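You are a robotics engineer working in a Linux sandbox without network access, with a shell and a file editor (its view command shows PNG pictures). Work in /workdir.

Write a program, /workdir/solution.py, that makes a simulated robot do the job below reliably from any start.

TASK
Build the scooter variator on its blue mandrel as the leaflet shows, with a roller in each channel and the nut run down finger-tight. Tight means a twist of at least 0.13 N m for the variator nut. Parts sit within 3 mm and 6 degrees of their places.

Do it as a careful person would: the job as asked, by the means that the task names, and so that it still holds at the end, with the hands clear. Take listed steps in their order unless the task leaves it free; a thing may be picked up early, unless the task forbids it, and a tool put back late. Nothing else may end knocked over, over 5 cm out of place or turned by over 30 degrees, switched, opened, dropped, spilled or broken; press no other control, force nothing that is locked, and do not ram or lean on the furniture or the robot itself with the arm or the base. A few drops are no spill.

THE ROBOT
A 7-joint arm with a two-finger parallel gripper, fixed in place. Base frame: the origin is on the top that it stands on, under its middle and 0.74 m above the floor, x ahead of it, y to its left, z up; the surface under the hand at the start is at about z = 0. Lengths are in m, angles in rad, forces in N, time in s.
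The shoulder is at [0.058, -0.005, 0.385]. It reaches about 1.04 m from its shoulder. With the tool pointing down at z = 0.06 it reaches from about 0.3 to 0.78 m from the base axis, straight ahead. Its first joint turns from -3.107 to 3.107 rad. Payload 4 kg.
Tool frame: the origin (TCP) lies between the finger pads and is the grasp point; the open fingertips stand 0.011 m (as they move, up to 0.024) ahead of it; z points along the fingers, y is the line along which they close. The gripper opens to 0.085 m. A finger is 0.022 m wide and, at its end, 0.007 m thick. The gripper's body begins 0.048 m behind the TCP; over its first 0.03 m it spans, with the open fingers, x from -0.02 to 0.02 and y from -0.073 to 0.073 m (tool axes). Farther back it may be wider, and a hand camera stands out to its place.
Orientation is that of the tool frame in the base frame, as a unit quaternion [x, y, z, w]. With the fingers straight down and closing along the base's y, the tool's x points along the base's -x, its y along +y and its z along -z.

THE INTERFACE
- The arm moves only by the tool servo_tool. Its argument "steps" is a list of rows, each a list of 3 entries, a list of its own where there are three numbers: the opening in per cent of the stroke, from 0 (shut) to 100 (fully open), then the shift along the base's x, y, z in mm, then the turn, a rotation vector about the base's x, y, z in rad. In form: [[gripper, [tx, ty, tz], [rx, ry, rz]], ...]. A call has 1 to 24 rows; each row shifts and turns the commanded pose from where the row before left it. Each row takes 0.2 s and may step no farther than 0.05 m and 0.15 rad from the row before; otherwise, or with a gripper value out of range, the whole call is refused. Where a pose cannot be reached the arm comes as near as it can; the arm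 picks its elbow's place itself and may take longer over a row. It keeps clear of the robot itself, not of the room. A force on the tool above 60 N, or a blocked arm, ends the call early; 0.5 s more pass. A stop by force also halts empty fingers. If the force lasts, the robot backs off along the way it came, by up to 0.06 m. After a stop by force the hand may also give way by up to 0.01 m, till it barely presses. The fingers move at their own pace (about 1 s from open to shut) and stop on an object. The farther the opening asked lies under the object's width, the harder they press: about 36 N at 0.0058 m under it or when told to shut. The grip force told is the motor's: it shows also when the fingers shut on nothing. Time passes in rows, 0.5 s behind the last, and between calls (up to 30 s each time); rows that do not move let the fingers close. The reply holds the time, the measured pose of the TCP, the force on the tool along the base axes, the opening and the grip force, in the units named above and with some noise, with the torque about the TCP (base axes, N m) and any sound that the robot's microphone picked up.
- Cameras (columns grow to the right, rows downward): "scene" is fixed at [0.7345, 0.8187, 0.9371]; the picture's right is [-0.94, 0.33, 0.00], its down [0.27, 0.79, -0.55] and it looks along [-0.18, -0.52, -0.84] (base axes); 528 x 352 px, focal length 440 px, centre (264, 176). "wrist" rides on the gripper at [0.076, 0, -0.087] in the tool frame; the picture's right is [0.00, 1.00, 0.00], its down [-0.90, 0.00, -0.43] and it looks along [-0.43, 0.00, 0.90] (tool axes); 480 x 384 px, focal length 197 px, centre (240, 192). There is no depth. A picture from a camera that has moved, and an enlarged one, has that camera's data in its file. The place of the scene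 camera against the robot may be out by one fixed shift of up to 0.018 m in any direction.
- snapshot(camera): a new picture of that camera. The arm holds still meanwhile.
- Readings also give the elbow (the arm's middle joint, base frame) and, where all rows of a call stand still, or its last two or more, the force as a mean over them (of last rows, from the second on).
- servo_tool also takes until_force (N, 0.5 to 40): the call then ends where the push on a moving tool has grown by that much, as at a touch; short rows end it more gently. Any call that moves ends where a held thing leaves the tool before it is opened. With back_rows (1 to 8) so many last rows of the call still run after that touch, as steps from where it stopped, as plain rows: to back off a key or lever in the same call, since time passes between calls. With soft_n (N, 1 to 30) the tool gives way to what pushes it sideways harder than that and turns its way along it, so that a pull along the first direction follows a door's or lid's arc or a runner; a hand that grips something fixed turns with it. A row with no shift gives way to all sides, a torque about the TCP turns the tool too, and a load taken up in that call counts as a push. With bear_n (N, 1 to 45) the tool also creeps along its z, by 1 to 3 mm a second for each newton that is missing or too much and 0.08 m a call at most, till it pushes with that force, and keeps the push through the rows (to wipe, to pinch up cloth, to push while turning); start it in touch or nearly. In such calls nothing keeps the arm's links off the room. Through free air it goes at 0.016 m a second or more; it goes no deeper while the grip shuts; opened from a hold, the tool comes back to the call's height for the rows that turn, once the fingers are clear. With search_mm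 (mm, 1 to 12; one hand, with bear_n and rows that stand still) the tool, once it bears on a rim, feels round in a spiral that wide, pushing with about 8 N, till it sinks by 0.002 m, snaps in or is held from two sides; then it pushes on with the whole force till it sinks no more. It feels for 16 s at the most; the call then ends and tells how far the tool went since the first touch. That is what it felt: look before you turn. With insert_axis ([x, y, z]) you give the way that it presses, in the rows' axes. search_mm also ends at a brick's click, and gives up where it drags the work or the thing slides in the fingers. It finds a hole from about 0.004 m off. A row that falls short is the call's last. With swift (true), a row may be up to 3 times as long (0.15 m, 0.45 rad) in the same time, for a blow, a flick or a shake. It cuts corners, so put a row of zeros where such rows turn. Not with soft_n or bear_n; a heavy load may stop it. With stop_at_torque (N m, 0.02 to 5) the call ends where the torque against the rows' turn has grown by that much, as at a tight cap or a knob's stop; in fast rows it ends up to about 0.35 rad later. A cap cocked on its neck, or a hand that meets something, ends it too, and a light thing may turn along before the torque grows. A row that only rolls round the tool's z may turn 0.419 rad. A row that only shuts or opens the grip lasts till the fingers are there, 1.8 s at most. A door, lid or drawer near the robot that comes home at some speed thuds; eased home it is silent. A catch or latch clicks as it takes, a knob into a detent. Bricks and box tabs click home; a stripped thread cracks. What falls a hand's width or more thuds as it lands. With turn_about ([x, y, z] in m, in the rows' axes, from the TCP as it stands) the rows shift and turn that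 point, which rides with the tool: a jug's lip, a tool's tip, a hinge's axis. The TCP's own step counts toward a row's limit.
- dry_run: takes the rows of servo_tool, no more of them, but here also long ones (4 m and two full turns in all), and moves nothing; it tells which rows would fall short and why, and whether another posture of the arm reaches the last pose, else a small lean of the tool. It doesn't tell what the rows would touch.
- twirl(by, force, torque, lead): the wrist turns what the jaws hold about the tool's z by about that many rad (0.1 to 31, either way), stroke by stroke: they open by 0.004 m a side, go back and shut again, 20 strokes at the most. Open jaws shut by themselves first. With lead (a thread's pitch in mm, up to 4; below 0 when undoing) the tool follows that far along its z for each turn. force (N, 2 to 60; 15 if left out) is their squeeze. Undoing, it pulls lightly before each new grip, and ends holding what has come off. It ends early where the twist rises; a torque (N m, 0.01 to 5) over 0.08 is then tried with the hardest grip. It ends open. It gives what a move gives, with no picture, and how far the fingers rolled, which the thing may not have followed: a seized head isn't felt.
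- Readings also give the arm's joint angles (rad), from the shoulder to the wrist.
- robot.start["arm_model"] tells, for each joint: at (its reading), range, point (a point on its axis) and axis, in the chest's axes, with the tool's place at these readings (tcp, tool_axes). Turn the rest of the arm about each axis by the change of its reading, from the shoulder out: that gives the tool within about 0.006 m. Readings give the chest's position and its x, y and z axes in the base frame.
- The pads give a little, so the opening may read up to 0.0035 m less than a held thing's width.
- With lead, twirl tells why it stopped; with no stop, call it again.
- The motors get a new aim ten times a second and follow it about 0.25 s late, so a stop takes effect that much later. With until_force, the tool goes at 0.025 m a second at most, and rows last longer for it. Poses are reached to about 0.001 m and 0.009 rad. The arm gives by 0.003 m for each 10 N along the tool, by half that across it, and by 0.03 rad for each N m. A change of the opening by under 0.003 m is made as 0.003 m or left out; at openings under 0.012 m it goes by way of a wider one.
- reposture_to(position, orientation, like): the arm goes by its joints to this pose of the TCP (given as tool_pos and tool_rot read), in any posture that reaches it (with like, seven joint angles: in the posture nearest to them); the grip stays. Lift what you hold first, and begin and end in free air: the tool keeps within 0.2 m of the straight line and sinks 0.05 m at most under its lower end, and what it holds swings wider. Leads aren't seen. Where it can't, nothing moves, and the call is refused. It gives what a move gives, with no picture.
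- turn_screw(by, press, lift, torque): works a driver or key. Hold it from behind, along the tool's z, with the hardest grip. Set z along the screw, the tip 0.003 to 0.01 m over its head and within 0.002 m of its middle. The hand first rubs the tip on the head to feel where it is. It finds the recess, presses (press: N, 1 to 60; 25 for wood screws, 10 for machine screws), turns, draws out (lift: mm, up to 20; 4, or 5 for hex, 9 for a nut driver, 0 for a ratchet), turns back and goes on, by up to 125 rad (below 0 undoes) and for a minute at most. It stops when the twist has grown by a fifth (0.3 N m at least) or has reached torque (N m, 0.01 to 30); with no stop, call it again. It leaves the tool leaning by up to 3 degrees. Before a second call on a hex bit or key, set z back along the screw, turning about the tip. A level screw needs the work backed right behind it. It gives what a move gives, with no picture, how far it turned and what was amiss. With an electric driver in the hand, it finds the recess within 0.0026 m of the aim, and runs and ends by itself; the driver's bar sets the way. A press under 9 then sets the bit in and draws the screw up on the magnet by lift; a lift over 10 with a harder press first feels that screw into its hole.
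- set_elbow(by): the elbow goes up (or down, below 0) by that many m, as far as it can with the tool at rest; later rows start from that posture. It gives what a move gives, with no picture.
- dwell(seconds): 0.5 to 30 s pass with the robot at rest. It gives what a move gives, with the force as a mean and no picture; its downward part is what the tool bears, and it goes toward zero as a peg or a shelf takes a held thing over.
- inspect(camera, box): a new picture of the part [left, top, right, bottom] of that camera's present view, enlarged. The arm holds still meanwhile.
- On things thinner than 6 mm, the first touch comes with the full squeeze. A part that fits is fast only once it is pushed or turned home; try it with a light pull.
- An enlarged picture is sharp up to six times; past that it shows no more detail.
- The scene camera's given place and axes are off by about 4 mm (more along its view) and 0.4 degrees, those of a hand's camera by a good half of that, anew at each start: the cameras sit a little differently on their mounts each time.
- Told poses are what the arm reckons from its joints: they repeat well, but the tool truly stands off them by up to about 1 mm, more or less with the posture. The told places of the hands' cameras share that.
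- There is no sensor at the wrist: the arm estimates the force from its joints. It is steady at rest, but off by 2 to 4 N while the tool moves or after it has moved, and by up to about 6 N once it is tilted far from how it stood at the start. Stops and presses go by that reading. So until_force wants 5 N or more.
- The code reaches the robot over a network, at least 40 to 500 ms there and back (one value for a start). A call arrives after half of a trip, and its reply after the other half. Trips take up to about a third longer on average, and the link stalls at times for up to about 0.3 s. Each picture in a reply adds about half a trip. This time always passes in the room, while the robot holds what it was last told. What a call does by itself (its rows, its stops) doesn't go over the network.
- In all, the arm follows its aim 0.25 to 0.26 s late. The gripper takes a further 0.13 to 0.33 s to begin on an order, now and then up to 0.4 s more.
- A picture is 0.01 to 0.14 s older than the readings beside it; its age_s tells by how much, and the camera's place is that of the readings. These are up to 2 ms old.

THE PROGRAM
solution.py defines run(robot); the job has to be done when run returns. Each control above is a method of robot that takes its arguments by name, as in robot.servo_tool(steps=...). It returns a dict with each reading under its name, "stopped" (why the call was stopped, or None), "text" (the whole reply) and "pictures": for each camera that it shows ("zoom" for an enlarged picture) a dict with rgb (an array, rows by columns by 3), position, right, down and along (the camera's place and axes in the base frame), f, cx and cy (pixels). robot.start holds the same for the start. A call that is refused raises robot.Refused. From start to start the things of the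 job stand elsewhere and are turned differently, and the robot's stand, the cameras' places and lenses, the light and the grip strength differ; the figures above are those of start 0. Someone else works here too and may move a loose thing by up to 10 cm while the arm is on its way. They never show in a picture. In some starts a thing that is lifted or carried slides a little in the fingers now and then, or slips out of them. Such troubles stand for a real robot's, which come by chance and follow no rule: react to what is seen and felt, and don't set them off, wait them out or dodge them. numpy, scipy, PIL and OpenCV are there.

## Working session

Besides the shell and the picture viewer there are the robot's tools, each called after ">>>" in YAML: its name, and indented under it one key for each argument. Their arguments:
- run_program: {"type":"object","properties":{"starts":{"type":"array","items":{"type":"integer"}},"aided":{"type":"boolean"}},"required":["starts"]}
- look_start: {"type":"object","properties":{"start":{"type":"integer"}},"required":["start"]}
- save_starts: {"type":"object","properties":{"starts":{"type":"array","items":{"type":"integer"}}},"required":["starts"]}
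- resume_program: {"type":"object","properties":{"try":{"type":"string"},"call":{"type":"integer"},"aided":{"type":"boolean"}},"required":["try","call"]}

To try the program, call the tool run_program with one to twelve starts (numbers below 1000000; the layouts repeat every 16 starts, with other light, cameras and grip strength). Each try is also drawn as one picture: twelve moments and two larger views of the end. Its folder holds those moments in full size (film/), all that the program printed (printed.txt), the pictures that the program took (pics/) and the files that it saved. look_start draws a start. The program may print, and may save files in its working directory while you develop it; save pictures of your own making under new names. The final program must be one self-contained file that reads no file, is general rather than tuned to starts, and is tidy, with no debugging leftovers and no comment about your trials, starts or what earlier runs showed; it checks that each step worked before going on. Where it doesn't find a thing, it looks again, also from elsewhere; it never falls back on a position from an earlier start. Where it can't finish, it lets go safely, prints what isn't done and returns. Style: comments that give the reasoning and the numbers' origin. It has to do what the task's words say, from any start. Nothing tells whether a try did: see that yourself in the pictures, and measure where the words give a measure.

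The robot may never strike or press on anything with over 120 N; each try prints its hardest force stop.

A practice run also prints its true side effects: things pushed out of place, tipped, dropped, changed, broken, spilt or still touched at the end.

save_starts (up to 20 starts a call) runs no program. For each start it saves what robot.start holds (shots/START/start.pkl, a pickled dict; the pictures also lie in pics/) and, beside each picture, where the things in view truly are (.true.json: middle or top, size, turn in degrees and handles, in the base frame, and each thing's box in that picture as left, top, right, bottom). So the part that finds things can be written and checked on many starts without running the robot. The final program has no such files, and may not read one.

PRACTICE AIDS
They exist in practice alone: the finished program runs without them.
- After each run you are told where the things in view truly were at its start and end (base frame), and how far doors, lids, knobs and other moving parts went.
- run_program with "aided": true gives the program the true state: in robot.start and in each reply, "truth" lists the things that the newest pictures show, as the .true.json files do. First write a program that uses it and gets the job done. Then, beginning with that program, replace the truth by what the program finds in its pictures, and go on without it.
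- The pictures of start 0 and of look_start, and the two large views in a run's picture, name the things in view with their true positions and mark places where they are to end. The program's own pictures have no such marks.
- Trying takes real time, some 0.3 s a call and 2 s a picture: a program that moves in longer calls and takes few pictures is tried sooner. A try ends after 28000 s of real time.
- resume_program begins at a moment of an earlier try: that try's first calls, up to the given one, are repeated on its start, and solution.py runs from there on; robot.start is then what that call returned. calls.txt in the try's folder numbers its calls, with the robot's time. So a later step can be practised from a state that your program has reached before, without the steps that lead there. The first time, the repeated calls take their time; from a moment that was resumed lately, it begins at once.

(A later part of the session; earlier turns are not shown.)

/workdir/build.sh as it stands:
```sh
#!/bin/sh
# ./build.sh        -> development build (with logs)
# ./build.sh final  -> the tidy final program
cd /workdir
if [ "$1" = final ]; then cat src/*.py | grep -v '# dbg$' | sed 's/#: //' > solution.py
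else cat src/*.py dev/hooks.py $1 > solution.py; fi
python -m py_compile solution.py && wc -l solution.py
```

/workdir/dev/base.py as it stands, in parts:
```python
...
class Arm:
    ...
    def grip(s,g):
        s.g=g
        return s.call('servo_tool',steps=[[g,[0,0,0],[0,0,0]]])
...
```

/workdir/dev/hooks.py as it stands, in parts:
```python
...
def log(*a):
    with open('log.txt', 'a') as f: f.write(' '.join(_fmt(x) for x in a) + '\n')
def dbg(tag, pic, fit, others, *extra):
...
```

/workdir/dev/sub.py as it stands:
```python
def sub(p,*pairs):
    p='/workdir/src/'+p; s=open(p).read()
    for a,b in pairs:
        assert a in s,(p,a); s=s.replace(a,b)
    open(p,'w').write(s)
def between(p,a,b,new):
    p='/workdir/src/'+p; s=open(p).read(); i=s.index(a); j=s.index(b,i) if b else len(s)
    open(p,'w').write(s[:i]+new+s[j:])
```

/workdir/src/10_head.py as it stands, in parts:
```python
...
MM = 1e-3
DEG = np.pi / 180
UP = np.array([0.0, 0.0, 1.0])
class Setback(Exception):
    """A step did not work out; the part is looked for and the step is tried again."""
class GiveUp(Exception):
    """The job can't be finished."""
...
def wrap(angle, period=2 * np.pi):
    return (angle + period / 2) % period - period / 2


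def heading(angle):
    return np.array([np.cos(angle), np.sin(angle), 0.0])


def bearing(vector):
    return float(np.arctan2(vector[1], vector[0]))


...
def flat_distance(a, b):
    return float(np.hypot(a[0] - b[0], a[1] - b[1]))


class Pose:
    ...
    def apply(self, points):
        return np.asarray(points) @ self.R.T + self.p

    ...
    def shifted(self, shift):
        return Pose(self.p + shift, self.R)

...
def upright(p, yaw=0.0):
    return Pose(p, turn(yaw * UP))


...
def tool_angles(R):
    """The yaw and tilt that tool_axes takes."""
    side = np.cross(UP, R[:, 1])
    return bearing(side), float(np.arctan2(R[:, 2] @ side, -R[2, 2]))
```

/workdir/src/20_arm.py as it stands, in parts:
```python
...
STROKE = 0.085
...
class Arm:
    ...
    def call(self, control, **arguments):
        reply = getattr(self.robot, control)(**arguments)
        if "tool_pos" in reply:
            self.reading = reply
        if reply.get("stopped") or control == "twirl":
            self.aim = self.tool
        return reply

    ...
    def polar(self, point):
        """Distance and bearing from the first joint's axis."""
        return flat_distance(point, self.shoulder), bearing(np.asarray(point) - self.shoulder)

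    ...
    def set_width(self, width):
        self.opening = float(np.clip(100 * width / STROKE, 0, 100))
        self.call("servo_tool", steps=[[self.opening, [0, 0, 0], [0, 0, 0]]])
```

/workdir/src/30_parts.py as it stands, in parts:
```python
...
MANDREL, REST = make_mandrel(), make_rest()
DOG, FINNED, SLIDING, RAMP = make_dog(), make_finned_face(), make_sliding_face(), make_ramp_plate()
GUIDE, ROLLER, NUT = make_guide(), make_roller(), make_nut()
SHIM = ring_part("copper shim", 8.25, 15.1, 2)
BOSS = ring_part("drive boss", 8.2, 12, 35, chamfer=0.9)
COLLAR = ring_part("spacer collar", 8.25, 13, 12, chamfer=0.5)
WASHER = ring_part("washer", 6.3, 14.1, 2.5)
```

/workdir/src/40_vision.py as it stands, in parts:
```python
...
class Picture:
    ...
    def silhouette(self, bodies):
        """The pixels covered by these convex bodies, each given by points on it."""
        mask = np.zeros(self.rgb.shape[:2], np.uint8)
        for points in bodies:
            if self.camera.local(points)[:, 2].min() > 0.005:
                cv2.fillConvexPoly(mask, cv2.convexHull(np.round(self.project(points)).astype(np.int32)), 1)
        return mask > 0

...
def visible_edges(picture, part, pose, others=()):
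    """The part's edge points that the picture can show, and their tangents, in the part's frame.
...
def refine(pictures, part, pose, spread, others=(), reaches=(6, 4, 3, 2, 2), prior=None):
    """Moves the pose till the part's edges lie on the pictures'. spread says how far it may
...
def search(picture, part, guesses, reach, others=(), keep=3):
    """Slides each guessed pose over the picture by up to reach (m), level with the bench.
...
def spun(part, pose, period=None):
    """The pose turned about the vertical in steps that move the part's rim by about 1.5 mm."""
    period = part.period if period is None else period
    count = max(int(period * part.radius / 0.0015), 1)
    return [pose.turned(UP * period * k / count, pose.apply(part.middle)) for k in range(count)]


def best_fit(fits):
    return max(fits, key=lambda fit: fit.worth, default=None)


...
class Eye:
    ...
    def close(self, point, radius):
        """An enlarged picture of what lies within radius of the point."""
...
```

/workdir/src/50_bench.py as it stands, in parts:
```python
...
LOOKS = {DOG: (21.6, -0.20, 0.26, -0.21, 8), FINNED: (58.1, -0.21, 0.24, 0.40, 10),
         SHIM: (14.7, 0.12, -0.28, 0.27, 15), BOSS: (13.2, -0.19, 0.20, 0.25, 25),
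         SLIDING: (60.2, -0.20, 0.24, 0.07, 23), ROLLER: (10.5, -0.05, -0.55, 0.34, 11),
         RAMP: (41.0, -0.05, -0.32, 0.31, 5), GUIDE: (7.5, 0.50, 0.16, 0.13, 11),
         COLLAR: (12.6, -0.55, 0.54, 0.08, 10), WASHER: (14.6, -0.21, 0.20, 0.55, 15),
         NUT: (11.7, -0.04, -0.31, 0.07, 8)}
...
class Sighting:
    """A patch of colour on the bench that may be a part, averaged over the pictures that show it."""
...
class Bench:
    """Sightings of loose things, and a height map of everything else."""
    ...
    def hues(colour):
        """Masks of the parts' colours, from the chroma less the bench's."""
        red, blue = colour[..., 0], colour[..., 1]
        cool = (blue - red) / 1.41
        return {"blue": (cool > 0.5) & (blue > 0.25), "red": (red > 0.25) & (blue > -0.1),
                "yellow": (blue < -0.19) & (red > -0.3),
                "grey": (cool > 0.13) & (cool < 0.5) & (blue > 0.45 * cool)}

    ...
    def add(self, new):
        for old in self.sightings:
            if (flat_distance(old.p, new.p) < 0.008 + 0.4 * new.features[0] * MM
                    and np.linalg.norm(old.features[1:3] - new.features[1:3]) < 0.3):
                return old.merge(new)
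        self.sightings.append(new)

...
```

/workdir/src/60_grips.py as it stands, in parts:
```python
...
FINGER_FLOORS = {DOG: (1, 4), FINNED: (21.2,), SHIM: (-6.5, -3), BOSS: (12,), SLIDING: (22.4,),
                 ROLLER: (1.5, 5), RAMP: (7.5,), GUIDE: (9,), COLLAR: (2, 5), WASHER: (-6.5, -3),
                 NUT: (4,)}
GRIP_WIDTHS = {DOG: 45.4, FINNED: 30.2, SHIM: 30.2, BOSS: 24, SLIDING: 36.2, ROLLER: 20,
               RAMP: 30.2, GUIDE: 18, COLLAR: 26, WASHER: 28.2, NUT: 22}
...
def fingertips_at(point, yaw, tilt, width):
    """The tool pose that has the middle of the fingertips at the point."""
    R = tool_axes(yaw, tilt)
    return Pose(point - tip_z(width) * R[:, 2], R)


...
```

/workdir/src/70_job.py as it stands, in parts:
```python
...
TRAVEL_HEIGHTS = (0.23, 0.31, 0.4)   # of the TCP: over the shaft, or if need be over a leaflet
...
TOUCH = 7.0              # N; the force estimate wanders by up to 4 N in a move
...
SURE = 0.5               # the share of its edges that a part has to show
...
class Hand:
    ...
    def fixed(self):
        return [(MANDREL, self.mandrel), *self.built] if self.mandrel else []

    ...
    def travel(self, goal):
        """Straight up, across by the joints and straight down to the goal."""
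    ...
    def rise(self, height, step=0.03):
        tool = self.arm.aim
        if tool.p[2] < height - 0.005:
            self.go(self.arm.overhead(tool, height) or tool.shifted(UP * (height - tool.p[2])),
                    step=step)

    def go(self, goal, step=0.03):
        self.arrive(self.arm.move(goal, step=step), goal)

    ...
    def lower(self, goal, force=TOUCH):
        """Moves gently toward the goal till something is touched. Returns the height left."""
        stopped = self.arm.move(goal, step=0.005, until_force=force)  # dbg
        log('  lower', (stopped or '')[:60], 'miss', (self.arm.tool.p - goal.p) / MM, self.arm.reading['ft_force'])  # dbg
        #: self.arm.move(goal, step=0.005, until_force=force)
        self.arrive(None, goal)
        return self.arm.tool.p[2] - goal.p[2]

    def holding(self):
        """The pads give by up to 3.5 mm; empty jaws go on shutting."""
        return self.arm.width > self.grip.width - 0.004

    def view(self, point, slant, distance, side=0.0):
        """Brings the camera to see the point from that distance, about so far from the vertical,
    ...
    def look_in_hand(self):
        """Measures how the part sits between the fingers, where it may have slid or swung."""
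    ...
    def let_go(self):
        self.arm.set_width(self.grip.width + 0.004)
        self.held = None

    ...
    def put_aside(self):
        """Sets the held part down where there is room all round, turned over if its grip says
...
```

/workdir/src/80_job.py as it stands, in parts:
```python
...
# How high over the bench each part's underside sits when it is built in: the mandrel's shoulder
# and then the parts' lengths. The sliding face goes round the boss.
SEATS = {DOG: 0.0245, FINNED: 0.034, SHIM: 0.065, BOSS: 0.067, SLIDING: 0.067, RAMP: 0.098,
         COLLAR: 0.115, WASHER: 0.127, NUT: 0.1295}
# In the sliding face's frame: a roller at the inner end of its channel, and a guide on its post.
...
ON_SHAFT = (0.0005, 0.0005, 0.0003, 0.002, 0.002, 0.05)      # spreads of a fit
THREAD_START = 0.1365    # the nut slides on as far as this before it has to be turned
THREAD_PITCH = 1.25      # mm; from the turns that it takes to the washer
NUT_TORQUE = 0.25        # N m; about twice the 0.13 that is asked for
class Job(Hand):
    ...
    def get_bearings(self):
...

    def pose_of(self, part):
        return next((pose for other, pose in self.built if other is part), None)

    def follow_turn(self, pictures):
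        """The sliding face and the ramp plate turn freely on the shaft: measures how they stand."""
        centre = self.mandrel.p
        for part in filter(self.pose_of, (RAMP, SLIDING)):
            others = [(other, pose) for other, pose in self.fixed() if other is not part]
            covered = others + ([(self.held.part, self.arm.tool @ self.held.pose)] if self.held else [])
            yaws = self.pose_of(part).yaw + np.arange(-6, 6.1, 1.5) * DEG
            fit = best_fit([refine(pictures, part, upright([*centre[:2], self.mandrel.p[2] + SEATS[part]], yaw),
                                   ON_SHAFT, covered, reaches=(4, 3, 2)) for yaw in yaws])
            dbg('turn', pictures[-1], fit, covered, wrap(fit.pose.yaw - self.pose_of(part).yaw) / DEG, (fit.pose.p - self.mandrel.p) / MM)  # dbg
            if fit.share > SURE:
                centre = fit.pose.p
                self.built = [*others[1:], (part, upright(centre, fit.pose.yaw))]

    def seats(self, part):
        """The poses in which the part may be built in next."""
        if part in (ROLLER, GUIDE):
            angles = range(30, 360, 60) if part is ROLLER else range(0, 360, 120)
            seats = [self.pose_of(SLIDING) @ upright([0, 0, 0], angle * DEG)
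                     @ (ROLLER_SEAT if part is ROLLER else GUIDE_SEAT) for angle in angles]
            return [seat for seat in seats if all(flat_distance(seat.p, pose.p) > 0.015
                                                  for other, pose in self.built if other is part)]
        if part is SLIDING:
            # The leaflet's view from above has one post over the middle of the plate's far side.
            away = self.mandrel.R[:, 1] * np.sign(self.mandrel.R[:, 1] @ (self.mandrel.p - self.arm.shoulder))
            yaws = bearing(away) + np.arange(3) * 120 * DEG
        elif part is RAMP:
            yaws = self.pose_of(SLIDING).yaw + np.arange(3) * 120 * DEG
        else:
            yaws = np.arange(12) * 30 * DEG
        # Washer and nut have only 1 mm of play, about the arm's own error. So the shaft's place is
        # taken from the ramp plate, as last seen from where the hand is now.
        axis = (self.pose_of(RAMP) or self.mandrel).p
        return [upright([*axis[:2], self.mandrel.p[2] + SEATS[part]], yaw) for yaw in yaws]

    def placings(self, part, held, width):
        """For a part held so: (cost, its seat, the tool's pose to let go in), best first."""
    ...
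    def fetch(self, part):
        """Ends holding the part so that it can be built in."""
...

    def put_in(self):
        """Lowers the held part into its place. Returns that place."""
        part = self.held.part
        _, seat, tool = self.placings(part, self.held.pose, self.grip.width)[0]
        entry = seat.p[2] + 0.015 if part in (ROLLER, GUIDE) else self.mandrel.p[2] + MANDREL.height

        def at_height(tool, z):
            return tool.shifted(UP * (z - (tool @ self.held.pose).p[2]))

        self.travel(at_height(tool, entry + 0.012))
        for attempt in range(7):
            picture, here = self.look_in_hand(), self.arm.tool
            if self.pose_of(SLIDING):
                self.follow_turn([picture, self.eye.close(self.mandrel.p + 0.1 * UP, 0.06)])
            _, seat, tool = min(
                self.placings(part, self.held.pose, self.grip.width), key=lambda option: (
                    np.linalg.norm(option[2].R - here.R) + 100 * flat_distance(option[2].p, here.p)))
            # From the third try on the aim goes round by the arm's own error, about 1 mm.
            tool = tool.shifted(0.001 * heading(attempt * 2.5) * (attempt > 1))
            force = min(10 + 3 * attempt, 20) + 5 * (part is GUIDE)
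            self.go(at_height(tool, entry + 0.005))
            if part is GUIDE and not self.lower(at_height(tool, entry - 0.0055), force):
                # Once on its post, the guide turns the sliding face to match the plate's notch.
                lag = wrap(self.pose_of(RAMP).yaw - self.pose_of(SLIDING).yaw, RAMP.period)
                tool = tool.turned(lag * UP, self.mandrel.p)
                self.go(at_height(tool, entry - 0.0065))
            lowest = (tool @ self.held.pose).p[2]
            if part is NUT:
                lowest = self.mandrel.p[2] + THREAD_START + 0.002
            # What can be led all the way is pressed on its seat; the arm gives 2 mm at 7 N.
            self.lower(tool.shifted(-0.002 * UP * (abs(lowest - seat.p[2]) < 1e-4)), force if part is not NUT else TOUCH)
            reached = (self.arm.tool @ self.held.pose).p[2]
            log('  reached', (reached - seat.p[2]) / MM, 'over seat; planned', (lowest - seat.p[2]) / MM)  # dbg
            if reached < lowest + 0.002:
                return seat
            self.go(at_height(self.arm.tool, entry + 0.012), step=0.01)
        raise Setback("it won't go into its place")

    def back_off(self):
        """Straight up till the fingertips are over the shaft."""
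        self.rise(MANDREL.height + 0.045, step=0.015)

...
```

```bash
cd /workdir && cat > dev/ed.py <<'E'
from sub import *
f='80_job.py'
sub(f,
('''    def pose_of(self, part):
        return next((pose for other, pose in self.built if other is part), None)

''',''),
('''COLLAR: 0.115, WASHER: 0.127, NUT: 0.1295}''','''COLLAR: 0.115, WASHER: 0.127, NUT: 0.1365}
NUT_TRAVEL = 0.007       # from the start of the thread, where the nut comes to rest, to the washer'''),
('''THREAD_START = 0.1365    # the nut slides on as far as this before it has to be turned
''',''),
('''# and then the parts' lengths. The sliding face goes round the boss.''','''# and then the parts' lengths. The sliding face goes round the boss.'''),
('''            if fit.share > SURE:
                centre = fit.pose.p
                self.built = [*others[1:], (part, upright(centre, fit.pose.yaw))]
''','''            if fit.share > SURE:
                centre = fit.pose.p
                self.built = [*others[1:], (part, upright(centre, fit.pose.yaw))]

    def leaflet_yaw(self):
        """The leaflet's view from above has one post over the middle of the plate's far side."""
        across = self.mandrel.R[:, 1]
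        return bearing(across * np.sign(across @ (self.mandrel.p - self.arm.shoulder)))
'''),
('''            # The leaflet's view from above has one post over the middle of the plate's far side.
            away = self.mandrel.R[:, 1] * np.sign(self.mandrel.R[:, 1] @ (self.mandrel.p - self.arm.shoulder))
            yaws = bearing(away) + np.arange(3) * 120 * DEG
''','''            yaws = self.leaflet_yaw() + np.arange(3) * 120 * DEG
'''),
('''            yaws = np.arange(12) * 30 * DEG
''','''            yaws = self.mandrel.yaw + np.arange(11, 360, 30) * DEG
'''),
)
between(f,'    def put_in(self):','    def back_off','''    def put_in(self):
        """Lowers the held part into its place. Returns that place."""
        part = self.held.part
        _, seat, tool = self.placings(part, self.held.pose, self.grip.width)[0]
        entry = seat.p[2] + 0.015 if part in (ROLLER, GUIDE) else self.mandrel.p[2] + MANDREL.height

        def at_height(tool, z):
            return tool.shifted(UP * (z - (tool @ self.held.pose).p[2]))

        self.travel(at_height(tool, entry + 0.012))
        for attempt in range(7):
            picture, here = self.look_in_hand(), self.arm.aim
            if self.pose_of(SLIDING):
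                self.follow_turn([picture, self.eye.close(self.mandrel.p + 0.1 * UP, 0.06)])
            _, seat, tool = min(
                self.placings(part, self.held.pose, self.grip.width), key=lambda option: (
                    np.linalg.norm(option[2].R - here.R) + 100 * flat_distance(option[2].p, here.p)))
            # From the third try on the aim goes round by the arm's own error, about 1 mm.
            tool = tool.shifted(0.001 * heading(attempt * 2.5) * (attempt > 1))
            force = TOUCH if part is NUT else min(10 + 3 * attempt, 20) + 5 * (part is GUIDE)
            self.go(at_height(tool, entry + 0.005))
            if (part is GUIDE and not self.pose_of(GUIDE)
                    and self.lower(at_height(tool, entry - 0.0055), force) < 0.0015):
                # Once on its post, the first guide turns the sliding face to match the notch.
                lag = wrap(self.pose_of(RAMP).yaw - self.pose_of(SLIDING).yaw, RAMP.period)
                tool = tool.turned(lag * UP, self.mandrel.p)
                self.go(at_height(tool, entry - 0.0065))
            # What can be led all the way is pressed on its seat; the arm gives 2 mm at 7 N.
            press = 0.002 * ((tool @ self.held.pose).p[2] < seat.p[2] + 1e-4)
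            left = self.lower(tool.shifted(-press * UP), force) - press
            log('  reached', ((self.arm.tool @ self.held.pose).p[2] - seat.p[2]) / MM, 'over seat; left', left / MM)  # dbg
            if left < 0.002 + 0.002 * (part is NUT):
                if part is GUIDE:
                    self.turn_back(tool)
                return seat
            self.go(at_height(self.arm.aim, entry + 0.012), step=0.01)
        raise Setback("it won't go into its place")

    def turn_back(self, tool):
        """Each touch turns the sliding face a little. The seated guide leads it back."""
        post = bearing((tool @ self.held.pose).p - self.pose_of(SLIDING).p)
        drift = wrap(post - self.leaflet_yaw(), SLIDING.period)
        log('  drift', drift / DEG)  # dbg
        if abs(drift) > 1.2 * DEG:
            self.go(tool.turned(-drift * UP, self.mandrel.p))
            tool = tool.turned(-drift * UP, self.mandrel.p)
        turned = self.leaflet_yaw() if abs(drift) > 1.2 * DEG else post
        lag = wrap(turned - self.pose_of(SLIDING).yaw, SLIDING.period)

''')
E
echo
```

```text
(no output)
```

```bash
cd /workdir && python - <<'E'
s=open('dev/ed.py').read()
i=s.index('''        if abs(drift) > 1.2 * DEG:
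            self.go(tool.turned''')
s=s[:i]+'''        if abs(drift) > 1.2 * DEG:       # a millimetre at the post; less is lost in the play
            self.go(tool.turned(-drift * UP, self.mandrel.p))

\'\'\')
'''
s+=r'''
sub(f,("""            yaws = self.pose_of(part).yaw + np.arange(-6, 6.1, 1.5) * DEG
            fit = best_fit([refine(pictures, part, upright([*centre[:2], self.mandrel.p[2] + SEATS[part]], yaw),
                                   ON_SHAFT, covered, reaches=(4, 3, 2)) for yaw in yaws])
""","""            yaws, spread = self.pose_of(part).yaw + np.arange(-6, 6.1, 1.5) * DEG, ON_SHAFT
            if part is RAMP and self.pose_of(GUIDE):     # guides cover its notches and tie it on
                yaws, spread = [self.pose_of(SLIDING).yaw], (*ON_SHAFT[:5], 0.002)
            at = [*centre[:2], self.mandrel.p[2] + SEATS[part]]
            fit = best_fit([refine(pictures, part, upright(at, yaw), spread, covered, (4, 3, 2))
                            for yaw in yaws])
"""))
between(f,'    def check(self, part, seat):',None,"""    def has_its_hue(self, picture, fit):
        \"\"\"An empty channel has edges much like a roller's, and a hub like the shim's, but not
        their colour. The thin shim fills about a third of its outline, the others most of it.\"\"\"
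        hue = {ROLLER: "yellow", SHIM: "yellow", GUIDE: "red"}.get(fit.part)
        if not hue or fit.share < SURE:
            return fit.share >= SURE
        edges = visible_edges(picture, fit.part, fit.pose, self.fixed())[0]
        patch = picture.silhouette([fit.pose.apply(edges)])
        return patch.any() and Bench.hues(picture.chroma - self.bench.chroma)[hue][patch].mean() > 0.15

    def check(self, part, seat):
        \"\"\"Looks for the part in its seat, from aslant, where height shows, and if need be from a
        second side. A roller or guide may be in any free seat. Returns its pose if it is there.\"\"\"
        middle, small = seat.apply(part.middle), part in (ROLLER, GUIDE)
        side = seat.yaw + np.pi - self.arm.polar(middle)[1] if small else 0.0
        spread = (0.001, 0.001, 0.002, 0.05, 0.05, 0.05) if small else (0.0005, 0.0005, 0.003, 0.01, 0.01, 0.1)
        for swing in (0, 1.2, -1.2):
            try:
                self.view(middle, (20 if part is ROLLER else 35) * DEG, 0.24, side + swing)
            except Setback:
                continue
            picture, fits = self.eye.close(middle, part.radius + 0.02), []
            if small:
                self.follow_turn([picture, self.eye.close(self.mandrel.p + 0.1 * UP, 0.06)])
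            for place in self.seats(part) if small else [seat]:
                lifts = [0] if part is ROLLER else np.arange(-3, 21, 1.5)
                guesses = [place.shifted(UP * lift * MM) for lift in lifts]
                if not small:
                    guesses = [turned for guess in guesses for turned in spun(part, guess)]
                fits += [(refine([picture], part, guess, spread, self.fixed()), place)
                         for guess in search(picture, part, guesses, 0.001, self.fixed())]
            if fits: dbg('check', picture, max(fits, key=lambda pair: pair[0].worth)[0], self.fixed(), [bool(self.has_its_hue(picture, f)) for f, _ in fits][:6])  # dbg
            fits = [(fit, place) for fit, place in fits if self.has_its_hue(picture, fit)]
            if fits:
                fit, place = max(fits, key=lambda pair: pair[0].worth)
                log('  off', (fit.middle - place.apply(part.middle)) / MM, fit.pose.yaw / DEG)  # dbg
                if np.linalg.norm(fit.middle - place.apply(part.middle)) < 0.003:
                    return upright(place.p, fit.pose.yaw) if part in (SLIDING, RAMP) else place
        return None

    def recover(self):
        \"\"\"Sets down what is still held, or else frees the fingers, and goes up.\"\"\"
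        for _ in range(3):
            with suppress(Setback):
                if self.held and self.holding():
                    self.back_off()
                    self.put_aside()
                elif self.held:
                    # The first place to look for what has slipped out is right below.
                    below, looks = self.arm.tool.p * [1, 1, 0], np.array(LOOKS[self.held.part][:4])
                    if flat_distance(below, self.mandrel.p) > 0.07:
                        self.bench.add(Sighting(below, looks, 1e-3))
                    self.held = None
                if not self.arm.opening:
                    self.arm.set_width(max(self.arm.width + 0.006, 0.02))
                self.back_off()
                return self.arm.set_width(STROKE)
        raise GiveUp("the arm can't get clear")

    def build_in(self, part):
        for attempt in range(7):
            log('==', part.name, attempt, 't', self.arm.reading['time'])  # dbg
            try:
                self.fetch(part)
                seat = self.put_in()
                self.let_go()
            except Setback as setback:
                print(f"{part.name}: {setback}")
                log('SETBACK', setback, 'at', self.arm.tool.p / MM)  # dbg
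                # What slips out over the mandrel may well have fallen into its place.
                here, seat = self.arm.tool.p, None
                if self.held and not self.holding() and flat_distance(here, self.mandrel.p) < 0.07:
                    seat = min(self.seats(part), key=lambda seat: flat_distance(seat.p, here))
            self.recover()
            place = seat and self.check(part, seat)
            if place:
                return self.built.append((part, place))
        raise GiveUp(f"the {part.name} couldn't be built in")

    def run_nut_down(self):
        \"\"\"Turns the nut till the twist has risen to the torque in two goes in a row, and makes
        sure that this was on the washer.\"\"\"
        start = self.built.pop()[1]
        home, left = start.shifted(-NUT_TRAVEL * UP), NUT_TRAVEL
        width = GRIP_WIDTHS[NUT] * MM + 0.008
        for _ in range(3):
            with suppress(Setback):
                self.arm.set_width(width)
                tight, yaw = 0, self.arm.polar(home.p)[1]
                tips = home.p + FINGER_FLOORS[NUT][0] * MM * UP
                self.travel(fingertips_at(tips + 0.03 * UP, yaw, 0.0, width))
                for _ in range(8):
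                    yaw = tool_angles(self.arm.aim.R)[0]
                    if self.lower(fingertips_at(tips + left * UP, yaw, 0.0, width)) > 0.002:
                        raise Setback("the fingers met something")
                    reply = self.arm.call("twirl", by=15.0, force=15.0, torque=NUT_TORQUE, lead=THREAD_PITCH)
                    log('twirl', reply['time'], np.array(reply['tool_pos']) / MM, reply['fingers rolled'], reply['stopped'])  # dbg
                    left = max(left - reply["fingers rolled"] / (2 * np.pi) * THREAD_PITCH * MM, 0)
                    tight = tight + 1 if "torque asked" in (reply["stopped"] or "") else 0
                    if tight == 2:
                        break
            self.recover()
            if tight == 2 and self.check(NUT, home):
                return self.built.append((NUT, home))
        raise GiveUp("the nut doesn't go down tight")

    def stand_clear(self):
        \"\"\"Ends with empty fingers, high over the bench.\"\"\"
        with suppress(Setback, GiveUp):
            if self.mandrel:
                self.recover()
            self.rise(TRAVEL_HEIGHTS[1])


ORDER = [DOG, FINNED, SHIM, BOSS, SLIDING, *[ROLLER] * 6, RAMP, *[GUIDE] * 3, COLLAR, WASHER, NUT]


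def run(robot):
    job, steps = Job(robot), [f"fit the {part.name}" for part in ORDER] + ["run the nut down"]
    try:
        job.get_bearings()
        for part in ORDER:
            job.build_in(part)
            steps.pop(0)
        job.run_nut_down()
        print("The variator is built and its nut is tight.")
    except GiveUp as reason:
        print(f"Not finished, as {reason}. Still to do: {', '.join(steps)}.")
    job.stand_clear()
""")
'''
open('dev/ed.py','w').write(s)
E
cd dev && python ed.py && cd .. && ./build.sh && grep -n "def tighten\|THREAD_START" src/*.py; grep -n "stopped\b" src/80_job.py
```

```text
1951 solution.py
340:                    log('twirl', reply['time'], np.array(reply['tool_pos']) / MM, reply['fingers rolled'], reply['stopped'])  # dbg
342:                    tight = tight + 1 if "torque asked" in (reply["stopped"] or "") else 0
```

```bash
cd /workdir; python -m pyflakes solution.py 2>/dev/null | head
```

```text
(no output)
```

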